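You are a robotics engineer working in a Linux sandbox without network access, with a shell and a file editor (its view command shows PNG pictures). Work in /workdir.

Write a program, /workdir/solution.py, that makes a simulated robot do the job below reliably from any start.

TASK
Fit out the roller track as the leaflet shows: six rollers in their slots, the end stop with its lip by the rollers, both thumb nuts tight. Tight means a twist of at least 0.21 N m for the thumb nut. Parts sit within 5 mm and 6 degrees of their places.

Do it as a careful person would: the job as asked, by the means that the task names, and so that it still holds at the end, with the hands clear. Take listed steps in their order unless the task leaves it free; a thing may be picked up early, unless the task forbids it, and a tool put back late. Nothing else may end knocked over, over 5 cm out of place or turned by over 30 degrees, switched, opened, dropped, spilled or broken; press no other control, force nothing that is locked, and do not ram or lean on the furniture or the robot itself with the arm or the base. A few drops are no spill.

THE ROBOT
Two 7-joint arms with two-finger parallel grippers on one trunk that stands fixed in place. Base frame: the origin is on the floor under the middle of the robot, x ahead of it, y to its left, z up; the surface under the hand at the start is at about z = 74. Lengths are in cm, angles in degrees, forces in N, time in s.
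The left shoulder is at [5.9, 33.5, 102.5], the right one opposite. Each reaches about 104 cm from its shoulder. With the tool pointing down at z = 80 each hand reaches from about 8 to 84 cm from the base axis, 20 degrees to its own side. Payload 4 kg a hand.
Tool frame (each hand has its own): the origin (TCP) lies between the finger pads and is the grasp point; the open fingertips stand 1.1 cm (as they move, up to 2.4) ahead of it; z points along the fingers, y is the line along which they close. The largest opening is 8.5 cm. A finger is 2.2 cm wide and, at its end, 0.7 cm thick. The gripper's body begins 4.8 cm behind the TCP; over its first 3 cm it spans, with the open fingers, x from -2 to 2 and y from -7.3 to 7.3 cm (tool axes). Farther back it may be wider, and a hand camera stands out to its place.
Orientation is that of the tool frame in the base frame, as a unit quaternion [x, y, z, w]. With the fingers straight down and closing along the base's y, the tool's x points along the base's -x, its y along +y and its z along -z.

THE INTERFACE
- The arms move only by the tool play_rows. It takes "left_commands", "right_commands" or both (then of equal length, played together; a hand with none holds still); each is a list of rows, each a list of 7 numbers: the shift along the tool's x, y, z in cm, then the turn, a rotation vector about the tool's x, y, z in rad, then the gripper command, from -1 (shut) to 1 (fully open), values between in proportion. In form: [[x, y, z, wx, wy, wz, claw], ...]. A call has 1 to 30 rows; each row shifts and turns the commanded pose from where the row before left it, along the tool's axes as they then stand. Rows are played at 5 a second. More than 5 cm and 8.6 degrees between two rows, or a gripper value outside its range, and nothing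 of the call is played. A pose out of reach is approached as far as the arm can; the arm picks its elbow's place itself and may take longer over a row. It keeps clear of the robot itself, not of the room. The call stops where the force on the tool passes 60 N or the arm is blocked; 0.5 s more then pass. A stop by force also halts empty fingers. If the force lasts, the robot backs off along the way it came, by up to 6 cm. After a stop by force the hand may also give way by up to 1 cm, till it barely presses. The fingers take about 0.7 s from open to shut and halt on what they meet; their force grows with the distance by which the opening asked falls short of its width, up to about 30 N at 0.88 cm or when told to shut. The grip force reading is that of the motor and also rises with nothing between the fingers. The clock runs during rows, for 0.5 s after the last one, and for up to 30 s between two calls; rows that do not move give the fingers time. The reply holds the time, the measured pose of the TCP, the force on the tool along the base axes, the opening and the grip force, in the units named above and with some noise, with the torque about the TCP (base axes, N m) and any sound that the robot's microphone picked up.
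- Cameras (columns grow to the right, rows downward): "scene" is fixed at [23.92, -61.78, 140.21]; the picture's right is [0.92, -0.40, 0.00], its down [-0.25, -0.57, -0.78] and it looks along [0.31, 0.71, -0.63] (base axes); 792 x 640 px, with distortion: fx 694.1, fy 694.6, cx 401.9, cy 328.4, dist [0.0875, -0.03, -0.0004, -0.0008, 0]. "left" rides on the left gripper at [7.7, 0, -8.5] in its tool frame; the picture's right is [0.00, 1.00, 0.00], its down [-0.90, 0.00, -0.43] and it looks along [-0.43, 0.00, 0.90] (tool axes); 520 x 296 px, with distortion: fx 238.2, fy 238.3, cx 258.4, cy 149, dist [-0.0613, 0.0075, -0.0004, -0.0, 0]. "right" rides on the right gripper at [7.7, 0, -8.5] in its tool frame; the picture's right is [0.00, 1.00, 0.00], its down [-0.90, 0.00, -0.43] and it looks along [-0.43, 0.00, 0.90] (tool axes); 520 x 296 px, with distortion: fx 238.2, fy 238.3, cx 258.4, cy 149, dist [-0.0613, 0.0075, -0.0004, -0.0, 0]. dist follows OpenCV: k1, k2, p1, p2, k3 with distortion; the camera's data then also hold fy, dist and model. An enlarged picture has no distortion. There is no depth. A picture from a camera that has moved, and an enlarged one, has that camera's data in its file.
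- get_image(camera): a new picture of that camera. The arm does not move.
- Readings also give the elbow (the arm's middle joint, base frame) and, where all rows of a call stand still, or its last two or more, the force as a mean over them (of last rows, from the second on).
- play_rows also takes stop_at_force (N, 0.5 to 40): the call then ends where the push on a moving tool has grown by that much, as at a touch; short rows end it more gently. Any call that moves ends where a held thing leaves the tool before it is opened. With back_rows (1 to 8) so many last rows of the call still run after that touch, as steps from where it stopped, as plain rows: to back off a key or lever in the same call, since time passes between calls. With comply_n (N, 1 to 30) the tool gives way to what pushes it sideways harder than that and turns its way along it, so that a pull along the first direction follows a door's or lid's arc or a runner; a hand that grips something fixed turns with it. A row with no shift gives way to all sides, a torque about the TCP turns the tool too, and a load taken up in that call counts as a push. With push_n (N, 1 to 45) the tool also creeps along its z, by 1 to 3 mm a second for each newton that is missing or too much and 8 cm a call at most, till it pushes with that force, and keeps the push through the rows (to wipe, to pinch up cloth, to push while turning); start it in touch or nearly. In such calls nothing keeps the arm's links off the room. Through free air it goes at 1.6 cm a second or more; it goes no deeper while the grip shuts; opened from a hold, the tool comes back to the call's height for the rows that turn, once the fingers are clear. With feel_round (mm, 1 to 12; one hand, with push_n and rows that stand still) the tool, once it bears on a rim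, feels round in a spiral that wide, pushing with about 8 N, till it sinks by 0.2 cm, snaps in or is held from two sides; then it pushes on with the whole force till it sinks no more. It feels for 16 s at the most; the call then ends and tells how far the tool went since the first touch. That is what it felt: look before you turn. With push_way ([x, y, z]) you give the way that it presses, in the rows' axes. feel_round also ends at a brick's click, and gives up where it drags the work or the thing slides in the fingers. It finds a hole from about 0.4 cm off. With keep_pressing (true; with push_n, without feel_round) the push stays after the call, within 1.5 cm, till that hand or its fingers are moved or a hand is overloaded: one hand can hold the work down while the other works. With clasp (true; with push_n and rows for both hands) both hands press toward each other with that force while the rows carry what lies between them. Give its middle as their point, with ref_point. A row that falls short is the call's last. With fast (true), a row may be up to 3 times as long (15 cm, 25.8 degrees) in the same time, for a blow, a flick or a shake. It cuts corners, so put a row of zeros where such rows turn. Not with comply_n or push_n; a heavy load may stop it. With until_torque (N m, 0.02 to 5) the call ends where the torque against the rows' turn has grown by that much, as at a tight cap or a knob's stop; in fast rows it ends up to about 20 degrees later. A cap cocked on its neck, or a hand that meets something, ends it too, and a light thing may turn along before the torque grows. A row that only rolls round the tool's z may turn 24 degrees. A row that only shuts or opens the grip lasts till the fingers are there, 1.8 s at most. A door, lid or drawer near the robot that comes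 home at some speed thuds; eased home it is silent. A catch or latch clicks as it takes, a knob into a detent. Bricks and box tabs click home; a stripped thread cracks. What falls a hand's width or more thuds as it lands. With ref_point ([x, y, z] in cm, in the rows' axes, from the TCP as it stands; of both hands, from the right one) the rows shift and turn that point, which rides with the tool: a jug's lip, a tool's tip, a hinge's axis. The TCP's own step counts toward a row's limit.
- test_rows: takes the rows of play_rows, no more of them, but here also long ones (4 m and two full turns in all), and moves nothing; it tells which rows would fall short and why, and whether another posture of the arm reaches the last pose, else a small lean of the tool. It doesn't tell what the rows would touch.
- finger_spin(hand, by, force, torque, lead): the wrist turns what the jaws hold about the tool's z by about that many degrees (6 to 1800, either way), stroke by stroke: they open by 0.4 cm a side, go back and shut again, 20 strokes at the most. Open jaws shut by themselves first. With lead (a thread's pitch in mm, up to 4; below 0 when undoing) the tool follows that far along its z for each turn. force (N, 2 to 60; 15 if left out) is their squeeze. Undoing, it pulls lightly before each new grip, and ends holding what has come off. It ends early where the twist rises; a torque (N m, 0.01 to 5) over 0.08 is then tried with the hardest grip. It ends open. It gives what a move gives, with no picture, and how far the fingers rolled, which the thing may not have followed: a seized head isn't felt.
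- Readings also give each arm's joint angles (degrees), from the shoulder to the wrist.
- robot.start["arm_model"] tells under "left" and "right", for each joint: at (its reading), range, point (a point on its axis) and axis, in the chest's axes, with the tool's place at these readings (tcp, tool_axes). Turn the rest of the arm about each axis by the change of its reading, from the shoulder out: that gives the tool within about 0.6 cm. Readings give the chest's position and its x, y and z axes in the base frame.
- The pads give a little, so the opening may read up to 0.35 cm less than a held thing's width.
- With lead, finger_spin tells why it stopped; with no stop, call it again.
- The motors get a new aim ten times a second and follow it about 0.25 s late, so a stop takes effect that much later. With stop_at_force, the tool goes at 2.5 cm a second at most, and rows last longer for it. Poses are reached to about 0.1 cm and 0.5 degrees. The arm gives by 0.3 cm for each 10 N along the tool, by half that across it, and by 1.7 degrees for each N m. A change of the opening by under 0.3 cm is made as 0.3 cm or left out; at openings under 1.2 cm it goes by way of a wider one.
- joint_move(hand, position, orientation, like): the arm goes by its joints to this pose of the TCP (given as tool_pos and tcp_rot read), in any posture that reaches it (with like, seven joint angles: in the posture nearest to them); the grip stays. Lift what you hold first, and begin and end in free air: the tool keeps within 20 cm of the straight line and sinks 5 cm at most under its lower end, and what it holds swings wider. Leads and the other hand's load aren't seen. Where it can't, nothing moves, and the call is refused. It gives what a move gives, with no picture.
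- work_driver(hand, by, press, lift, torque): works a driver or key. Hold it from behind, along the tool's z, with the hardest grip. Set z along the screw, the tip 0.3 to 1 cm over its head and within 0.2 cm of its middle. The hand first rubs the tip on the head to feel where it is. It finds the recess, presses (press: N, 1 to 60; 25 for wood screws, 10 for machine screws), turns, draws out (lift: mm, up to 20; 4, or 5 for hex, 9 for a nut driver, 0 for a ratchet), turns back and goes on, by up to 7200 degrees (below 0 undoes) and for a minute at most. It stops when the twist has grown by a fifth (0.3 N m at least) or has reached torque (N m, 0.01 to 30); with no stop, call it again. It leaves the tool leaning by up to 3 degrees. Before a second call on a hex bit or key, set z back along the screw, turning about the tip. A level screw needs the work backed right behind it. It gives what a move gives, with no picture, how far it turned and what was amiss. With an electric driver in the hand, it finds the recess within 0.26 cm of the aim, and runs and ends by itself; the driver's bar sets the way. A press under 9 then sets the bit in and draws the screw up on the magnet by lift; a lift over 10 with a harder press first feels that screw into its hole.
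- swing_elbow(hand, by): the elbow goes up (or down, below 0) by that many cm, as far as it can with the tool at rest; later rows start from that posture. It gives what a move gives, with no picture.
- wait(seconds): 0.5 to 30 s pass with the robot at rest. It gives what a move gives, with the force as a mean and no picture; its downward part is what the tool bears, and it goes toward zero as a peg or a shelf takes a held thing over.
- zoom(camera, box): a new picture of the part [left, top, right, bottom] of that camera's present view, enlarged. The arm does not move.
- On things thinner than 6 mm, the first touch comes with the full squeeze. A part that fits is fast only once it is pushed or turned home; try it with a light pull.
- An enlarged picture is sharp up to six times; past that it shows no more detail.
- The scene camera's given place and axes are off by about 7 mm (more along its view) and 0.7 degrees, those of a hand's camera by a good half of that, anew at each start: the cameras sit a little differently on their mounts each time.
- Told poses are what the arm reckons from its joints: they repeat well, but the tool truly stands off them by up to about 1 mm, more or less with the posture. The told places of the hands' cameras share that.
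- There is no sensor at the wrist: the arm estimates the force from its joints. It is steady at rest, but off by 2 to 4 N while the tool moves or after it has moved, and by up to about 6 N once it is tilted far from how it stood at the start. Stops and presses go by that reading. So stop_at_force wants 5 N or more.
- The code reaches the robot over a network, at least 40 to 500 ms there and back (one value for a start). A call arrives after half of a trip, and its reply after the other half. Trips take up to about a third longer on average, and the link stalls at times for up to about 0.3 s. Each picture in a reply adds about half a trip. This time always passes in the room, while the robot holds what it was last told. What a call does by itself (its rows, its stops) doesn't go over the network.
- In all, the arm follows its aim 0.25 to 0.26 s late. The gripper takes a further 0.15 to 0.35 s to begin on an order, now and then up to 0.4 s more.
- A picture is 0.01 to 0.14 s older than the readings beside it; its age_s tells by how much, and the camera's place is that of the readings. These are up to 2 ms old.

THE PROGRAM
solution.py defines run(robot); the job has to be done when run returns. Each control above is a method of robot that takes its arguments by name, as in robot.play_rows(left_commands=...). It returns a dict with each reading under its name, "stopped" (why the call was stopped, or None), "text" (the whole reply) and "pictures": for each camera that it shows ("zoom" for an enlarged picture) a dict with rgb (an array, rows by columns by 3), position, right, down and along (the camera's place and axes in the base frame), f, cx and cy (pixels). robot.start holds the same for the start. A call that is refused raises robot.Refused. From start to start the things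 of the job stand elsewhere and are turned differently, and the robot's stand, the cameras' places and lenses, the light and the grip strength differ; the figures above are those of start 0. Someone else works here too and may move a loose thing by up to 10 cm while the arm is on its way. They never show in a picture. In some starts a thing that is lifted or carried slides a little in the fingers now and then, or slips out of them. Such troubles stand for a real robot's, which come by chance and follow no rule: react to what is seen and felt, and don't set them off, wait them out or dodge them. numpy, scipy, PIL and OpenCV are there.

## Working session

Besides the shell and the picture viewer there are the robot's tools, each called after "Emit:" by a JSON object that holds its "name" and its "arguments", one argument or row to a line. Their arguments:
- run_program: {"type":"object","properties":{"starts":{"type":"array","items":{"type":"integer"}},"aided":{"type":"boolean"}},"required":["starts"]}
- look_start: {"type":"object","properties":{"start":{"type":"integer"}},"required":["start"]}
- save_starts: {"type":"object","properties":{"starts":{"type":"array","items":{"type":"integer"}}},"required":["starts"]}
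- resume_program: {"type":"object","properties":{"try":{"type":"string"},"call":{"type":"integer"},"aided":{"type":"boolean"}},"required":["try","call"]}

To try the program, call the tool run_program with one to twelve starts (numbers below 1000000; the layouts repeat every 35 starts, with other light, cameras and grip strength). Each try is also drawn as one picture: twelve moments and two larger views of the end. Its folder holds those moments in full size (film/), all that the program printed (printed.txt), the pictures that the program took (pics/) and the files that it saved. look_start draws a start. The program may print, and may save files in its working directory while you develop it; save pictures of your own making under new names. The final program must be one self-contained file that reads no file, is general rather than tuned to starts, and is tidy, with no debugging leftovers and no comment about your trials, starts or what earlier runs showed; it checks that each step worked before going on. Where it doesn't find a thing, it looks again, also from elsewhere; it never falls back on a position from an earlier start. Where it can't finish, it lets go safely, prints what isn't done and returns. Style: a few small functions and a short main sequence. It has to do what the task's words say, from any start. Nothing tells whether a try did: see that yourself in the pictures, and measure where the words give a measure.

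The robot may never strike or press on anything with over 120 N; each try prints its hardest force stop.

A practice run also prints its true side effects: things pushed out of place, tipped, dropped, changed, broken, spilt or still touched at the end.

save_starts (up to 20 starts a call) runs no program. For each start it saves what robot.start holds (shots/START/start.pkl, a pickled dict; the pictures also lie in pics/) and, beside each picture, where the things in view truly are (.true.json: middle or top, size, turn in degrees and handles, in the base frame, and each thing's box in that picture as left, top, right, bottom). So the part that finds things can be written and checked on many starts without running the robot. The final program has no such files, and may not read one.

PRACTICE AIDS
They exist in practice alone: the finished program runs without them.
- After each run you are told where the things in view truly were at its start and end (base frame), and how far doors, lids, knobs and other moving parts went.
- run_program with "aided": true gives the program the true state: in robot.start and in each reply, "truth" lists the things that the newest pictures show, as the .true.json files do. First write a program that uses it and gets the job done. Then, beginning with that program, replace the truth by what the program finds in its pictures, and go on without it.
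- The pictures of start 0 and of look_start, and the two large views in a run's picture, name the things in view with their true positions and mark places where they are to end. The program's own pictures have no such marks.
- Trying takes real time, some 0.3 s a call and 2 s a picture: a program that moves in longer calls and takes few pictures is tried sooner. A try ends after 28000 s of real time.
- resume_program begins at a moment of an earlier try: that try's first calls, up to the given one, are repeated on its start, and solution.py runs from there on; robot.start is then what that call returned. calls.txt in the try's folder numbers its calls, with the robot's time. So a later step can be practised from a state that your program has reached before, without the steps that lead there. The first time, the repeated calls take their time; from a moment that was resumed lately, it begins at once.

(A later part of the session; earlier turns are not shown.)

```bash
cd /workdir && ls && ls dev src && wc -l src/*.py
```

```text
__pycache__
dev
old
pics
runs
shots
solution.py
src
start0
dev:
_r.py
a.png
b.png
base.py
build.sh
chaos.py
clean_v1.py
cs.py
e1.py
e2.py
e3.py
e4.py
e5.py
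e_drop1.py
e_drop2.py
fit2.py
fitdims.py
frames.json
hunt.py
layouts.py
leaf.py
lg.sh
lib.py
m0.png
m1.png
m2.png
mo.py
mont.py
o00.png
o01.png
o02.png
o03.png
o04.png
o05.png
o06.png
o07.png
o08.png
o09.png
o1.txt
o10.png
o11.png
o12.png
o13.png
o14.png
o15.png
o16.png
o17.png
o18.png
o19.png
o2.txt
o20.png
o21.png
o22.png
o23.png
o24.png
o25.png
o26.png
o27.png
o28.png
o29.png
o3.txt
o30.png
o31.png
o32.png
o33.png
o34.png
o35.png
o36.png
o37.png
o4.txt
rect.py
resume.py
resume_all.py
st.py
sub.py
t.txt
t1.py
t10.pkl
t10.py
t11.py
t12.pkl
t12.py
t2.pkl
t2.py
t20.py
t21.py
t22.py
t23.py
t24.py
t25.py
t26.py
t27.py
t28.py
t29.py
t3.py
t30.py
t31.py
t32.py
t33.py
t34.py
t35.py
t36.py
t37.py
t4.py
t40.py
t41.py
t42.py
t43.py
t44.py
t45.py
t46.py
t47.py
t48.py
t49.py
t5.py
t50.py
t51.py
t52.py
t53.py
t54.py
t55.py
t56.py
t57.py
t58.py
t59.py
t6.py
t60.py
t61.py
t62.py
t63.py
t64.py
t7.py
t8.py
t9.py
tail.py
tri.py
v00.png
v01.png
v02.png
v03.png
v04.png
v05.png
v06.png
v07.png
v08.png
v09.png
v1
v1.py
v10.png
v11.png
v12.png
v13.png
v14.png
v15.png
v16.png
v17.png
v18.png
v19.png
v20.png
v21.png
v22.png
v23.png
v24.png
v25.png
v26.png
v27.png
v28.png
v29.png
v30.png
v31.png
v32.png
v33.png
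v34.png
v35.png
v36.png
v37.png
x_-0.3.npy
x_0.3.npy
x_cam.npy
x_tool.npy

src:
a_geom.py
b_vision.py
c_hand.py
d_plan.py
e_job.py
  105 src/a_geom.py
  389 src/b_vision.py
  113 src/c_hand.py
   85 src/d_plan.py
  304 src/e_job.py
  996 total
```

```bash
cd /workdir && cat src/a_geom.py src/b_vision.py
```

```text
"""Fit out the roller track: four steel rollers, two rubber rollers, the end stop, two thumb nuts.

Lengths are in cm and angles in degrees; a pose is a 4 x 4 matrix in the base frame.
The hand cameras are calibrated on the track itself. Every part is found by its colours
and measured by fitting its outline: before it is gripped, in the grip, and in its place.
"""
from collections import Counter, namedtuple
from contextlib import suppress
from copy import copy
from itertools import combinations, product

import cv2
import numpy as np
from numpy.linalg import inv, norm
from scipy.optimize import differential_evolution
from scipy.spatial.transform import Rotation

TABLE = 74.0
RAIL_TOP, AXLE_HEIGHT, STUD_TOP, STUD_X, STOP_PLATE = 5.0, 4.0, 6.75, 7.6, 0.4
NUT_SET_ON, NUT_TIGHT, THREAD = 6.9, 6.2, 0.125  # heights of its middle, and the pitch
SLOT_Y = [31.8, 26.8, 21.8, 16.8, 11.8, 6.8]
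LEAFLET = ["steel", "steel", "steel", "rubber", "steel", "rubber"]  # from the open end to the stop


# ---------------------------------------------------------------- poses and shapes

def pose(x=0.0, y=0.0, z=0.0, yaw=0.0, pitch=0.0, roll=0.0):
    return placed([x, y, z], Rotation.from_euler("ZYX", [yaw, pitch, roll], degrees=True).as_matrix())


def placed(position, axes):
    result = np.eye(4)
    result[:3, :3], result[:3, 3] = axes, position
    return result


def nudge(six):
    """The pose of a shift and a rotation vector."""
    return placed(six[:3], Rotation.from_rotvec(six[3:6], degrees=True).as_matrix())


def apply(at, points):
    return np.asarray(points, float) @ at[:3, :3].T + at[:3, 3]


def apart(a, b):
    return norm(a[:3, 3] - b[:3, 3])


def angle(a, b):
    return np.degrees(np.arccos(np.clip(np.dot(a, b), -1, 1)))


def box(xs, ys, zs):
    return np.array(list(product(xs, ys, zs)), float)


def turned(profile, sides=24):
    """Corners of a convex body round z; the profile lists (radius, z)."""
    a = np.arange(sides) * 2 * np.pi / sides
    return np.vstack([np.c_[r * np.cos(a), r * np.sin(a), np.full(sides, z)] for r, z in profile])


def track_shape():
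    """Origin on the table between the studs, y along the rails. A shape is a list of convex bodies."""
    bodies = [box((-9.5, 9.5), (-2.2, 2.2), (4.6, RAIL_TOP))]
    bodies += [box((-6.8, 6.8), ys, (0, 1.6)) for ys in ((3.45, 4.85), (33.15, 34.55))]
    cuts = [-2.2, *SLOT_Y[::-1], 34.8]
    for side, (a, b) in product((1, -1), zip(cuts, cuts[1:])):
        wall, first, last = (6.8 * side, 7.2 * side), a in SLOT_Y, b in SLOT_Y
        tooth = [box(wall, (a + first * gap, b - last * gap), [z])
                 for gap, z in ((0.47, 3.4), (0.47, 4.5), (0.75, RAIL_TOP))]
        bodies += [box((6.8 * side, 9.5 * side), (a, b), (0, 0.25)), box(wall, (a, b), (0, 3.6)), np.vstack(tooth)]
    return bodies


def roller_shape(radius):
    """Origin in the middle, x along the axle."""
    return [turned([(r, -half), (r, half)], sides)[:, [2, 0, 1]]
            for r, half, sides in ((radius, 6.3, 24), (1.35, 6.5, 24), (0.4, 8, 12))]


def stop_shape():
    """Origin under the middle of the plate, y toward the lip."""
    return [box((-9.5, 9.5), (-2, 2), (0, STOP_PLATE)), box((-3.6, 3.6), (1.6, 2), (0, 4.95))]


def nut_shape():
    """Origin in the middle; the knob, and the hub under it."""
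    return [turned([(1.455, -0.4), (1.455, 0.8)]), turned([(0.75, -0.8), (0.75, -0.4)], 12)]


def tip_ahead(gap):
    """How far the fingertips stand ahead of the TCP; they swing forward as they close."""
    return np.sqrt(5.75 ** 2 - (gap / 2 - 0.55) ** 2) - 3.3


def finger_shape(gap):
    tip, inner = tip_ahead(gap), gap / 2
    profiles = [(1.15, [(inner, tip), (inner + 0.75, tip), (inner + 1.4, tip - 3.2), (inner, tip - 3.8)]),
                (1.5, [(inner + 1.4, tip - 3.2), (inner + 3.2, tip - 4.8), (inner + 3.2, tip - 5.6), (inner, tip - 3.8)]),
                (2.0, [(inner, tip - 4.2), (inner + 3.2, tip - 5.2), (7.0, -8.0), (0.5, -7.0)])]
    return [np.array([(x, side * y, z) for x in (-half, half) for y, z in corners])
            for side in (1, -1) for half, corners in profiles]


# ---------------------------------------------------------------- seeing

# colour: the class of the outline's inside; faint: weight of an edge that parts no classes;
# patches: (class, outline of the patch, share that must show it, or must not if below 0);
# holes: lighter spots within the outline
Kind = namedtuple("Kind", "shape colour faint heights yaws patches holes", defaults=(0.0, (), (), (), ()))


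def strip(xs, ys):
    return box(xs, ys, [0])[[0, 1, 3, 2], :2]


def disc(radius, x=0.0, y=0.0):
    return turned([(radius, 0)], 12)[:, :2] + (x, y)


def roller_kind(radius, colour, share):
    patches = [(colour, strip(xs, (-1.1, 1.1)), share) for xs in ((-6, -2), (-2, 2), (2, 6))]
    patches += [(colour, strip((-6, 6), ys), -0.6) for ys in ((-2.9, -2.1), (2.1, 2.9))]
    patches += [(colour, strip((x, x + 1), (-1.3, 1.3)), -0.5) for x in (-8.2, 7.2)]
    patches += [("plain", strip((-6.2, 6.2), (-1.2, 1.2)), 0.7)]
    gleams = [box((6.5 * side, 7.9 * side), (-0.14, 0.14), [0.4]) for side in (1, -1)]
    return Kind(roller_shape(radius), "plain" if colour == "shiny" else "shade", 0.3, (2.3, 1.5, 4.0, 5.4), range(0, 180, 5), patches, gleams)


KINDS = {
    "track": Kind(track_shape(), "blue", 0.0, (0.0,), range(0, 360, 4),
                  [("blue", strip((x, x + 2), (y, y + 16)), 0.4) for x in (-9, 7) for y in (1, 18)]
                  + [("blue", strip((-8, 8), (-2.5, 1.5)), 0.5), ("blue", strip((-6, 6), (33, 35)), 0.3),
                     ("blue", strip((-4, 4), (7, 31)), -0.7)]),
    "steel": roller_kind(1.51, "shiny", 0.2),
    "rubber": roller_kind(1.55, "dark", 0.7),
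    "stop": Kind(stop_shape(), "orange", 0.0, (0.0, 5.0), range(0, 180, 5),
                 [("orange", strip((x, x + 6), (-1.7, 1.7)), 0.6) for x in (-9, -3, 3)]
                 + [("orange", strip((x, x + 1.5), (-2, 2)), -0.6) for x in (-11.5, 10)],
                 [turned([(0.5, STOP_PLATE / 2)]) + (x, 0, 0) for x in (-STUD_X, STUD_X)]),
    "nut": Kind(nut_shape(), "black", 0.0, (0.8, 6.2), [0],
                [("dark", disc(1.2), 0.75)] + [("dark", disc(0.7, *at), -0.25) for at in disc(2.8)[::2]]),
}


def ramp(value, low, high):
    return np.clip((value - low) / (high - low), 0, 1)


class View:
    """A hand camera's picture without distortion, scaled so that the table is (1, 1, 1)."""

    def __init__(self, hand, picture):
        self.hand, self.f, self.centre = hand, picture["f"], np.array([picture["cx"], picture["cy"]])
        axes = Rotation.from_matrix(np.c_[picture["right"], picture["down"], picture["along"]]).as_matrix()
        self.tool, self.told = hand.at, placed(apply(hand.at, [7.7, 0, -8.5]), axes)
        rgb = picture["rgb"].astype(np.float32)
        if "dist" in picture:
            lens, pinhole = (np.array([[self.f, 0, picture["cx"]], [0, fy, picture["cy"]], [0, 0, 1]])
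                             for fy in (picture["fy"], self.f))
            maps = cv2.initUndistortRectifyMap(lens, np.array(picture["dist"], float), None, pinhole,
                                               rgb.shape[1::-1], cv2.CV_32FC1)
            rgb = cv2.remap(rgb, *maps, cv2.INTER_CUBIC, borderMode=cv2.BORDER_REPLICATE)
        if hand.white is None:
            hand.white = np.median(rgb[:len(rgb) // 2].reshape(-1, 3), axis=0)
        self.rgb = cv2.GaussianBlur(np.maximum(rgb, 0) / hand.white, (0, 0), 0.6)
        self.classes = self.classify()
        self.free = np.ones(rgb.shape[:2], np.float32)

    @property
    def camera(self):
        return self.told @ self.hand.mount

    def without(self, things, margin=0.012):
        """The same view, blind where it shows these things (shape, pose)."""
        hidden = self.cover([self.project(apply(at, body)) for shape, at in things for body in shape])
        view = copy(self)
        view.free = self.free * (1 - cv2.dilate(hidden, np.ones((int(self.f * margin) * 2 + 1,) * 2, np.uint8)))
        return view

    def classify(self):
        red, green, blue = cv2.split(cv2.GaussianBlur(self.rgb, (0, 0), 0.6))
        light = (red + green + blue) / 3
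        warmth = (red - blue) / (red + blue + 0.2)
        plain = ramp(abs(warmth), 0.2, 0.1)
        return {"blue": ramp(-warmth, 0.1, 0.25), "plain": plain, "light": light,
                "orange": ramp((red - green) / (red + green + 0.1), 0.17, 0.27),
                "dark": ramp(light, 0.62, 0.42) * plain, "shade": np.clip(-np.log(light + 0.02), 0, 2) * plain,
                "black": np.clip(0.3 - np.log(np.max([red, green, blue], axis=0) + 0.02), 0, 2.5)}

    def project(self, points):
        """Pixels of points in the base frame; far outside the picture for those behind the camera."""
        camera = self.camera
        local = (points - camera[:3, 3]) @ camera[:3, :3]
        depth = local[..., 2:]
        return np.where(depth > 1.0, local[..., :2] / np.maximum(depth, 1.0) * self.f + self.centre, -1e5)

    def cover(self, bodies, scale=1):
        """Mask of what the projected bodies cover."""
        mask = np.zeros(np.array(self.rgb.shape[:2]) * scale, np.uint8)
        for pixels in bodies:
            pixels = pixels[pixels[:, 0] > -1e5]
            if len(pixels) > 2:
                hull = cv2.convexHull(np.round(((pixels + 0.5) * scale - 0.5) * 16).astype(np.int32))
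                cv2.fillConvexPoly(mask, hull, 1, shift=4)
        return mask


def sample(image, pixels):
    return cv2.remap(image, pixels.astype(np.float32), None, cv2.INTER_LINEAR)


def rim(body, pixels, step):
    """Points along the outline of a convex body, and the outward normals there."""
    start = cv2.convexHull(pixels.astype(np.float32), returnPoints=False)[:, 0]
    end = np.roll(start, -1)
    edge = pixels[end] - pixels[start]
    length = norm(edge, axis=1) + 1e-9
    walk = np.arange(step / 2, length.sum(), step) if pixels.min() > -1e4 else []
    k = np.searchsorted(length.cumsum(), walk)
    left = ((length.cumsum()[k] - walk) / length[k])[:, None]
    return np.c_[body[start[k]] * left + body[end[k]] * (1 - left), edge[k, ::-1] * (1, -1) / length[k, None]]


def outline(view, kind, at):
    """Points of the shape on its outline in the view, their pixels, and the outward normals there."""
    bodies = [view.project(apply(at, body)) for body in kind.shape]
    step = np.clip(np.ptp(np.vstack(bodies), axis=0).max() / 16, 1.0, 3.0)
    outer = np.vstack([rim(body, pixels, step) for body, pixels in zip(kind.shape, bodies)])
    inner = [rim(hole, view.project(apply(at, hole)), step / 2) * (1, 1, 1, -1, -1) for hole in kind.holes]
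    points, normals = np.hsplit(np.vstack([outer, *inner]), [3])
    pixels = view.project(apply(at, points))
    keep = ((pixels > 3) & (pixels < np.array(view.rgb.shape[1::-1]) - 4)).all(axis=1)
    if keep.any():
        beside = pixels[keep, None] + normals[keep, None] * np.array([1.2, 2.5])[:, None]
        covered = sample(view.cover(bodies, 2), beside * 2 + 0.5).any(axis=1) & (np.flatnonzero(keep) < len(outer))
        keep[keep] = ~covered & (sample(view.free, beside) > 0.9).all(axis=1)
    return points[keep], pixels[keep], normals[keep]


def find_edges(view, kind, pixels, normals, reach):
    """How far along each normal the object's edge lies, and whether there is one."""
    steps = np.arange(-np.ceil(reach) - 2.5, np.ceil(reach) + 2.6, 0.5)
    line = pixels[:, None] + normals[:, None] * steps[:, None]
    rgb, inside, free = (sample(image, line) for image in (view.rgb, view.classes[kind.colour], view.free))
    change = norm(rgb[:, 2:-6] - rgb[:, 6:-2], axis=2)
    parting = (np.maximum(inside[:, :-8] - inside[:, 8:], 0) + kind.faint) * free[:, 4:-4]
    before, here, after = change[:, :-2], change[:, 1:-1], change[:, 2:]
    steps, noise = steps[5:-5], 0.03 + 0.07 * rgb[:, 5:-5].mean(axis=2)
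    strength = np.sqrt(here) * parting[:, 1:-1] * (here >= before) * (here >= after) * (here > noise) * (parting[:, 1:-1] > 0.25)
    best = np.arange(len(pixels)), (strength * (1 - 0.3 * abs(steps) / steps[-1])).argmax(axis=1)
    fine = (after[best] - before[best]) / np.maximum(2 * here[best] - before[best] - after[best], 1e-6)
    return steps[best[1]] + np.clip(fine, -1, 1) / 4, strength[best] > 0


def edge_matches(view, kind, at, reach):
    """Outline points with the edges found within reach (cm) of them, and the number of points tried."""
    points, pixels, normals = outline(view, kind, at)
    if not len(points):
        return points, pixels, normals, 0
    scale = view.f / np.median(norm(apply(at, points) - view.told[:3, 3], axis=1))
    offset, found = find_edges(view, kind, pixels, normals, max(reach * scale, 1.5))
    return points[found], (pixels + normals * offset[:, None])[found], normals[found], len(points)


def adjust(sights, poses, count, reach):
    """The numbers x, each about 1 at most, that lay the outlines on the edges; and the share that lies there.

    sights: pairs of view and kind; poses(x): the thing's pose for each of them.
    """
    x, share = np.zeros(count), 0.0

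    def misses(x):
        return np.concatenate([((view.project(apply(at, points)) - edges) * normals).sum(axis=1)
                               for (view, _), at, (points, edges, normals, _) in zip(sights, poses(x), matches)])

    for near in (reach, reach * 0.7, reach * 0.4, 0.15, 0.1):
        matches = [edge_matches(*sight, at, near) for sight, at in zip(sights, poses(x))]
        trust = np.concatenate([np.full(len(points), 80 / max(tried, 40)) for points, _, _, tried in matches])
        if len(trust) < 12:
            return x, 0.0
        miss = misses(x)
        slopes = np.array([(misses(x + step) - miss) * 100 for step in np.eye(count) / 100])
        for soft in max(0.5, near * 4) * np.array([2, 1, 1, 1]):
            weighted = slopes * trust / (1 + (miss / soft) ** 2)
            step = -np.linalg.solve(weighted @ slopes.T + np.eye(count), weighted @ miss + x)
            x, miss = x + step, miss + step @ slopes
        share = (abs(miss) < 1.0).sum() / sum(match[3] for match in matches)
    return x, share


def fit(views, kind, at, freedom, pivot=np.eye(4), reach=0.5):
    """The pose near this one whose outline lies on the views' edges, and the share that does.

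    freedom: how far it may plausibly shift along and turn about the axes of the pivot, which rides on it.
    """
    def poses(x):
        return [at @ pivot @ nudge(x * freedom) @ inv(pivot)] * len(views)

    x, share = adjust([(view, kind) for view in views], poses, 6, reach)
    return poses(x)[0], share


def align(view, kind, at, moves):
    """Of the poses at @ move, the one whose outline meets the most edges."""
    points, _, normals = outline(view, kind, at)
    if len(points) < 8:
        return at
    poses = at @ moves
    pixels = view.project(points @ poses[:, :3, :3].transpose(0, 2, 1) + poses[:, None, :3, 3])
    change = norm(sample(view.rgb, pixels - normals * 1.5) - sample(view.rgb, pixels + normals * 1.5), axis=2)
    inside, outside = (sample(view.classes[kind.colour], pixels + normals * k) for k in (-2.5, 2.5))
    parting = np.maximum(inside - outside, 0) + kind.faint * inside
    evidence = np.sqrt(np.minimum(change, 0.8)) * np.minimum(parting, 0.6) * sample(view.free, pixels)
    return poses[evidence.sum(axis=1).argmax()]


def moves(**ranges):
    """All poses on a grid; each keyword of pose() gives (from, to, step)."""
    steps = [np.arange(low, high + step / 2, step) for low, high, step in ranges.values()]
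    return np.array([pose(**dict(zip(ranges, values))) for values in product(*steps)])


def from_above(view, height, xs, ys):
    """The view's classes on a level grid at this height over the table; 0 where nothing is seen."""
    pixels = view.project(np.stack([*np.meshgrid(xs, ys), np.full((len(ys), len(xs)), TABLE + height)], axis=-1))
    maps = {name: sample(image, pixels) for name, image in {**view.classes, "free": view.free}.items()}
    wide = cv2.getStructuringElement(cv2.MORPH_ELLIPSE, (int(3.4 / (xs[1] - xs[0])) | 1,) * 2)
    streak = cv2.morphologyEx(maps["light"], cv2.MORPH_TOPHAT, wide)
    maps["shiny"] = ramp(streak, 0.15, 0.35) * ramp(maps["light"], 0.8, 1.0) * maps["plain"]
    return {name: image * maps["free"] for name, image in maps.items()}


def search(view, kind, height, middle, span, cell=0.3):
    """Poses at this height where the view shows the kind's patches of colour, best first."""
    xs, ys = (np.arange(m - s, m + s, cell) for m, s in zip(middle, span))
    maps = from_above(view, height, xs, ys)
    half = int(max(norm(corners, axis=1).max() for _, corners, _ in kind.patches) / cell) + 2
    best, best_yaw = np.zeros((2, len(ys), len(xs)), np.float32)
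    for yaw in kind.yaws:
        total, fits = 0.0, True
        for name, corners, need in kind.patches:
            kernel = np.zeros((2 * half + 1, 2 * half + 1), np.float32)
            cv2.fillConvexPoly(kernel, np.round(corners @ pose(yaw=yaw)[:2, :2].T / cell + half).astype(np.int32), 1)
            seen, shown = (cv2.filter2D(maps[key], -1, kernel / kernel.sum(), borderType=cv2.BORDER_CONSTANT)
                           for key in ("free", name))
            share = shown / np.maximum(seen, 0.4)
            share = share if need > 0 else 1 - share
            total, fits = total + share * (0.5 + 0.5 * seen), fits & (share > abs(need))
            if not fits.any():
                break
        best_yaw[total * fits > best] = yaw
        best = np.maximum(best, total * fits)
    found = []
    while best.max() > 0 and len(found) < 10:
        row, column = np.unravel_index(cv2.GaussianBlur(best, (0, 0), 1).argmax(), best.shape)
        found.append(pose(xs[column], ys[row], TABLE + height, best_yaw[row, column]))
        cv2.circle(best, (int(column), int(row)), int(2.5 / cell), 0, -1)
    return found


PADS = Kind([box((-0.95, 0.95), ys, zs) * (1, side, 1) for side in (1, -1)
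             for ys, zs in (((4.21, 5.02), (0.4, 0.94)), ((4.21, 4.22), (-2.3, 0.94)))], "shade")
SLIDES = {"track": moves(x=(-2, 2, 0.5), y=(-4, 4, 0.5), yaw=(-4, 4, 1)), "nut": moves(x=(-0.8, 0.8, 0.2), y=(-0.8, 0.8, 0.2))}
SLIDES["steel"] = SLIDES["rubber"] = SLIDES["stop"] = moves(x=(-3, 3, 0.25), y=(-1, 1, 0.2), yaw=(-6, 6, 1.5))
ON_TABLE = [1, 1, 0, 0, 0, 2]
FREEDOM = {"track": [1, 1, 0.5, 0, 0, 2], "stop": [1, 1, 0.1, 0.3, 0.3, 3], "nut": [0.5, 0.5, 0.03, 0, 0, 0]}
FREEDOM["steel"] = FREEDOM["rubber"] = [1, 1, 0.1, 0, 0.4, 3]


def calibrate(views, track):
    """Find how a camera sits on its mount, from where its views show the wide open pads and the track."""
    hand, bare = views[0].hand, [copy(view) for view in views]
    hand.mount, camera = np.eye(4), inv(views[0].tool) @ views[0].told
    for view in bare:
        view.free = np.ones_like(view.free)
    shifts = camera @ moves(x=(-0.8, 0.8, 0.1), y=(-0.8, 0.8, 0.1), z=(-1.6, 1.6, 0.4)) @ inv(camera)
    hand.mount = np.median([inv(view.told) @ view.tool @ inv(align(view, PADS, view.tool, shifts)) @ view.told for view in bare], axis=0)
    track = fit(views, KINDS["track"], align(views[0], KINDS["track"], track, SLIDES["track"]), ON_TABLE, reach=0.8)[0]

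    def poses(x):
        things = [view.tool for view in views] + [track @ nudge(x[6:] * ON_TABLE)] * len(views)
        return [view.camera @ inv(view.camera @ nudge(x[:6] * 0.35)) @ at for view, at in zip(views * 2, things)]

    sights = [(view, PADS) for view in bare] + [(view, KINDS["track"]) for view in views]
    hand.mount = hand.mount @ nudge(adjust(sights, poses, 12, 0.35)[0][:6] * 0.35)


def resembles(view, name, at):
    """Whether enough of it is in sight and, for a roller, an axle stands out and the drum is of its kind."""
    def shown(image, xs, ys):
        return sample(image, view.project(apply(at, box(xs, ys, [0]))).reshape(len(xs), len(ys), 2))

    if sample(view.free, view.project(apply(at, np.vstack(KINDS[name].shape)))[None]).mean() < 0.45:
        return False
    if name not in LEAFLET:
        return True
    light = view.classes["light"]
    ends = [shown(light, side * np.array([7.3, 7.5, 7.7]), np.linspace(-0.9, 0.9, 13)).mean(axis=0) for side in (1, -1)]
    axle = max(end[4:9].max() - max(end[:4].min(), end[9:].min()) for end in ends)
    streak = np.median(shown(light, np.linspace(-5, 5, 11), np.linspace(-1.1, 1.1, 12)), axis=0).max()
    return axle > 0.13 and (streak > 0.75) == (name == "steel")


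def measure(view, name, at):
    """The pose near this one at which the view shows such a thing, and how surely (0 to 1)."""
    starts = at, align(view, KINDS[name], at, SLIDES[name])
    return max((fit([view], KINDS[name], start, FREEDOM[name]) for start in starts), key=lambda one: one[1])


def detect(views, name, heights, middle, span, doubtful=np.inf, known=()):
    """The poses at which the views show such a thing; the known ones, then those on which most views agree.

    Beyond x = doubtful one view is not enough, as it may show a drawing on the leaflet.
    """
    seen, found, size = [], [], np.maximum(np.ptp(np.vstack(KINDS[name].shape), axis=0), [0, 0, 7])
    for view, height in product(views, heights):
        for guess in search(view, KINDS[name], height, middle, span, 0.5 if name == "track" else 0.3):
            turns = (0, 180) if name == "stop" else (0,)
            at, share = max((measure(view, name, guess @ pose(yaw=turn)) for turn in turns), key=lambda one: one[1])
            seen += [(at, share, view)] * int(share > 0.55 and resembles(view, name, at))

    def support(at):
        return sum(max((share for there, share, source in seen if source is view and apart(at, there) < 1), default=0) for view in views)

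    seen.sort(key=lambda one: -support(one[0]) - one[1] / 2)
    for at in [*known, *(at for at, _, _ in seen if at[0, 3] < doubtful or support(at) > 1)]:
        if not any((abs(inv(other) @ at)[:3, 3] < size).all() for other in found):
            found.append(at)
    return found


def locate(views, name, at):
    """The pose near this one on which all views agree, now free in height too."""
    return fit(views, KINDS[name], at, np.maximum(FREEDOM[name], [0, 0, 0.5, 0, 0, 0]), reach=0.3)[0]


def blobs(views, colour, size, middle, span, cell=0.5):
    """The middles of the blobs of about this size that most views show in this colour."""
    xs, ys = (np.arange(m - s, m + s, cell) for m, s in zip(middle, span))
    votes = []
    for height in range(1, 8):
        maps = [from_above(view, height, xs, ys) for view in views]
        vote = sum(one[colour] for one in maps) / (sum(one["free"] for one in maps) + 0.5)
        votes.append(np.subtract(*(cv2.GaussianBlur(vote, (0, 0), size * share / cell) for share in (0.17, 0.85))))
    best = np.max(votes, axis=0)
    for _ in range(int(20 / size) + 1):
        row, column = np.unravel_index(best.argmax(), best.shape)
        yield np.array([xs[column], ys[row], TABLE + 1 + np.argmax(votes, axis=0)[row, column]])
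        cv2.circle(best, (int(column), int(row)), int(size * 0.7 / cell), 0, -1)


def fit_fallen_stop(views, near):
    """The pose near this point, any way up, that best covers the orange in the views; and how surely (0 to 1)."""
    gains = [(view.classes["orange"] * 2 - 1) * view.free for view in views]

    def loss(six):
        bodies = [apply(pose(*six), body) for body in KINDS["stop"].shape]
        return -sum(cv2.copyTo(gain, view.cover(map(view.project, bodies))).sum() for view, gain in zip(views, gains))

    spread = np.outer([2.5, 2.5, 2.5, 100, 40, 50], [-1, 1])
    tries = [differential_evolution(loss, np.c_[[*near, yaw, 0, roll]] + spread, popsize=8, maxiter=50, polish=False).x
             for yaw, roll in product((0, 180), (0, 90, 180, 270))]
    return fit(views, KINDS["stop"], pose(*min(tries, key=loss)), [0.5, 0.5, 0.5, 5, 5, 5], reach=0.4)


def fit_fallen_nut(views, near):
    """The pose near this point, flat or on its rim, that fits the views best; and how surely (0 to 1)."""
    tries = []
    for yaw, roll in [(0, 0), *product(range(0, 360, 45), [90])]:
        at = fit(views, KINDS["nut"], pose(*near, yaw, 0, roll), [1, 1, 1, 0, 0, 0], reach=1.0)[0]
        tries.append(fit(views, KINDS["nut"], at, [0.3, 0.3, 0.3, 0, roll / 9, 0], reach=0.3))
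    return max(tries, key=lambda one: one[1])


def right_way_up(name, at):
    """The same pose, but a flat lying nut is levelled, and upside down if its knob is down on the table."""
    if name != "nut" or abs(at[2, 2]) < 0.9:
        return at
    x, y, z = apply(at, [0, 0, 0.2])
    return pose(x, y, TABLE + 0.8, roll=180) if z < TABLE + 0.8 else pose(x, y, z - 0.2)


def find_fallen(views, name, middle, span, doubtful):
    """The poses, any way up, at which several views show such a thing. Beyond x = doubtful it has to lie low."""
    kind, colour = KINDS[name], KINDS[name].patches[0][0]
    for near in blobs(views, colour, np.ptp(np.vstack(kind.shape), axis=0).max(), middle, span):
        seeing = [view for view in views if sample(view.free, view.project(near)[None, None]).any()]
        if len(seeing) > 1 and (near[0] < doubtful or near[2] < TABLE + 3.5):
            at, share = (fit_fallen_stop if name == "stop" else fit_fallen_nut)(seeing, near)
            if share > 0.55:
                yield right_way_up(name, at)
```

```bash
cd /workdir && cat src/c_hand.py src/d_plan.py
```

```text
# ---------------------------------------------------------------- moving

DOWN = pose(pitch=180)
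FOLDED, REACH, WRIST = 30.0, 72.3, 31.0  # shoulder to wrist at the least and at the most; wrist to TCP


class Setback(Exception):
    """A move went otherwise than meant."""


def unpack(at):
    """A tool pose as position, heading, and lean from straight down (rotation vector, level)."""
    axis = np.cross([0, 0, -1], at[:3, 2])
    lean = axis / max(norm(axis), 1e-9) * leaning(at)
    upright = inv(nudge(np.r_[0, 0, 0, lean])) @ at @ DOWN
    return np.r_[at[:3, 3], np.degrees(np.arctan2(upright[1, 0], upright[0, 0])), lean[:2]]


def pack(six):
    return nudge([*six[:3], *six[4:], 0]) @ pose(yaw=six[3]) @ DOWN


def leaning(at):
    return angle(at[:3, 2], [0, 0, -1])


def raised(at, by):
    return pose(z=by) @ at


class Hand:
    def __init__(self, robot, side):
        self.robot, self.side, self.sense = robot, side, 1 if side == "left" else -1
        self.shoulder = np.add(robot.start["chest position"], robot.start["arm_model"][side]["point"][1])
        self.mount, self.white, self.claw, self.took_at = np.eye(4), None, 1.0, None
        self.rest = pose(38, 42 * self.sense, 100, 90 * self.sense) @ DOWN
        self.read(robot.start)

    def read(self, reply):
        self.at = placed(reply[self.side + "_tool_pos"], Rotation.from_quat(reply[self.side + "_tcp_rot"]).as_matrix())
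        self.gap, self.wrist = reply[self.side + "_finger_gap"], reply[self.side + "_joint angles"][6]
        return reply

    def play(self, rows, **options):
        return self.read(self.robot.play_rows(**{self.side + "_commands": rows}, **options))

    def stretch(self, at):
        """From the shoulder to the wrist, with the tool at this pose."""
        return apply(at, [0, 0, -WRIST]) - self.shoulder

    def bearing(self, at):
        return np.degrees(np.arctan2(*self.stretch(at)[1::-1]))

    def twist(self, at):
        """The last joint's angle that this pose needs with the elbow up."""
        return 180 - (self.sense * (unpack(at)[3] - self.bearing(at))) % 360

    def can_reach(self, at):
        return FOLDED < norm(self.stretch(at)) < REACH and abs(self.twist(at)) < 160

    def drawn_in(self, at):
        """The pose, moved level toward the shoulder as far as needed to lie within reach."""
        arm = self.stretch(at)
        excess = max(1 - np.sqrt(REACH ** 2 - arm[2] ** 2) / norm(arm[:2]), 0)
        return pose(*(-arm[:2] * excess)) @ at

    def unwound(self, at, twist):
        """As unpack, with the heading that the last joint reaches without passing its end."""
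        six = unpack(at)
        six[3] += 360 * np.round((self.bearing(at) + self.sense * (180 - twist) - six[3]) / 360)
        return six

    def move(self, *goals, step=4.0, **options):
        """Go through the poses in straight lines, step cm a row; False if something stopped the hand."""
        last, at, rows = self.unwound(self.at, self.wrist), self.at, []
        for goal in goals:
            six = self.unwound(goal, self.twist(goal))
            short = (six[3] - last[3] + 180) % 360 - 180
            six[3] = last[3] + short if abs(short) < 25 else six[3]
            change = six - last
            count = int(max(norm(change[:3]) / step, (abs(change[3]) + norm(change[4:])) / min(8, step * 4))) + 1
            for k in range(1, count + 1):
                row, at = inv(at) @ pack(last + change * k / count), pack(last + change * k / count)
                rows.append([*row[:3, 3].tolist(), *Rotation.from_matrix(row[:3, :3]).as_rotvec().tolist(), self.claw])
            last = six
        rows += [[0] * 6 + [self.claw]]
        return not any(self.play(rows[k:k + 30], **options)["stopped"] for k in range(0, len(rows), 30))

    def settle(self, goal):
        """Go to the pose and trim what is left over."""
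        for _ in range(4):
            self.move(goal, step=1.0)
            if apart(self.at, goal) < 0.04:
                return

    def grip(self, gap):
        self.claw = float(np.clip(gap / 4.25 - 1, -1, 1))
        self.play([[0] * 6 + [self.claw]] * 2)

    def spin(self, by, torque):
        """Turn what lies between the fingers down a thread, and open. How far it went, and if it took the torque."""
        reply = self.read(self.robot.finger_spin(hand=self.side, by=by, force=15, torque=torque, lead=THREAD * 10))
        self.claw = self.gap / 4.25 - 1
        return reply.get("fingers rolled", 0), "rose to the torque" in (reply["stopped"] or "")

    def feel_in(self):
        """Bearing on a stud, feel round until the hole drops over it."""
        self.play([[0] * 6 + [self.claw]] * 2, push_n=7, feel_round=5, push_way=(-self.at[2, :3]).tolist())

    def look(self):
        view = View(self, self.robot.get_image(camera=self.side)["pictures"][self.side])
        return view.without([(finger_shape(self.gap), self.at)])

# ---------------------------------------------------------------- choosing a grip

# frames: where the pads may meet the part, with z against their way in; the later ones serve if it has fallen over;
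# depth: how far the fingertips pass that; turns: yaws that leave the part the same;
# rolls: sideways slants that it gives way to as the fingers shut;
# slants: ways to set it aside, best first: level; so that it tips onto its foot; half righted; as it lies
Hold = namedtuple("Hold", "frames depth width opening turns rolls slants")
STOP_FRAMES = [pose(0, 1.8, 3.3), pose(0, -1.8, 0.2, roll=90), pose(6.2, 1.7, 0.2, roll=-90), pose(-6.2, 1.7, 0.2, roll=-90)]
NUT_FRAMES = [pose(z=0.25), pose(z=0.25, pitch=90), pose(z=0.25, pitch=-90), pose(x=0.4, roll=180)]
HOLDS = {"steel": Hold([pose()], 0.75, 3.0, 4.1, (0, 180), range(-18, 19, 6), [pose()]),
         "rubber": Hold([pose()], 0.75, 3.1, 4.2, (0, 180), range(-18, 19, 6), [pose()]),
         "stop": Hold([frame @ pose(yaw=yaw) for frame in STOP_FRAMES for yaw in (0, 180)], 1.6, 0.4, 2.8, (0,),
                      range(-40, 41, 8), [pose(roll=roll) for roll in (0, -45, 50, -90, 128)]),
         "nut": Hold(NUT_FRAMES, 0.5, 2.9, 4.5, range(0, 360, 15), (0,),
                     [pose(pitch=pitch) for pitch in (0, 20, -20, 35, -35, 100, -100, 180)])}
LEANS, STEEP_LEANS = (0, 4, -4, 8, -8, 12, -12, 16, -16, 24, -24, 32, -32), (40, -40, 48, -48)
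Plan = namedtuple("Plan", "cost hand part take give goal")


def grasp(hold, frame, lean, roll=0):
    """The tool's pose in the part's frame; lean is about the line along which the fingers close."""
    pads = frame @ pose(z=0.9 * abs(np.sin(np.radians(lean)))) @ DOWN @ pose(roll=roll) @ pose(pitch=lean)
    return pads @ pose(z=hold.depth - tip_ahead(hold.width) - hold.width / 2 * abs(np.sin(np.radians(roll))))


def hand_points(gap):
    """Points all over the fingers, the camera and the wrist, in the tool's frame."""
    bodies = finger_shape(gap) + [box((4, 10.5), (-2.5, 2.5), (-12, -6.5)), turned([(4.7, -8), (4.7, -25)], 6)]
    return np.vstack([np.linspace(a, b, 8) for body in bodies for a, b in combinations(body, 2)])


class Relief:
    """The height of the table with these things (shape, pose) on it."""
    CELL, CORNER = 0.2, np.array([20, -70])

    def __init__(self, things):
        self.heights, layers = np.full((700, 450), TABLE, np.float32), []
        for corners in (apply(at, body) for shape, at in things for body in shape):
            levels = np.unique(corners[:, 2].round(1))
            layers += [(top, corners[corners[:, 2] > low - 0.06]) for low, top in zip(levels, levels[1:])]
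        for top, corners in sorted(layers, key=lambda layer: layer[0]):
            cv2.fillConvexPoly(self.heights, cv2.convexHull(self.cells(corners).round().astype(np.int32)), top)
        widened = (cv2.dilate(self.heights, cv2.getStructuringElement(cv2.MORPH_ELLIPSE, (size, size))) for size in (1, 3, 5, 7))
        self.heights = cv2.merge(list(widened))

    def cells(self, points):
        return (points[:, :2] - self.CORNER) / self.CELL

    def under(self, points):
        """For each point the greatest heights within 0, 1, 2 and 3 cells."""
        return sample(self.heights, self.cells(points)[None])[0]

    def tightness(self, points):
        """0 with room all round the points, more where things come close, endless where they touch."""
        margins = (points[:, 2:] > self.under(points) + 0.2).all(axis=0).sum()
        return (np.inf, 6, 1.5, 0.5, 0)[margins]


def crowding(points, edge):
    """How far the points pass a board that stands at this x and leans back, as the leaflet does."""
    return max((points[:, 0] - edge - (points[:, 2] - TABLE) * 0.45).max(), 0)


def best_plan(hands, part, goals, leans, relief, edge, chance):
    """The easiest way for one hand to take the part and set it at one of the goals, or None."""
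    hold, plans = HOLDS[part.name], []
    points = hand_points(hold.opening), hand_points(hold.width + 0.7)
    edge = max(edge, apply(part.at, np.vstack(KINDS[part.name].shape))[:, 0].max())

    def effort(hand, at, points):
        if leaning(at) > 50 or not (hand.can_reach(at) and hand.can_reach(raised(at, 3))):
            return np.inf
        points = apply(at, points)
        return norm(hand.stretch(at)) / 10 + (hand.twist(at) / 90) ** 2 + relief.tightness(points) + 3 * crowding(points, edge)

    for hand, frame, lean in product(hands, hold.frames, leans):
        give = grasp(hold, frame, lean)
        takes = [(pose(yaw=turn) @ grasp(hold, frame, lean, roll), abs(lean) / 8 + abs(roll) / 4)
                 for turn, roll in product(hold.turns, hold.rolls)]
        cost, take = min(((effort(hand, part.at @ take, points[0]) + extra, take) for take, extra in takes), key=lambda one: one[0])
        for goal in goals if cost < np.inf else ():
            total = cost + effort(hand, goal @ give, points[1]) + apart(part.at, goal) / 20
            plans.append(Plan(total + chance(), hand, part, take, give, goal))
    return min((plan for plan in plans if plan.cost < np.inf), key=lambda plan: plan.cost, default=None)
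```

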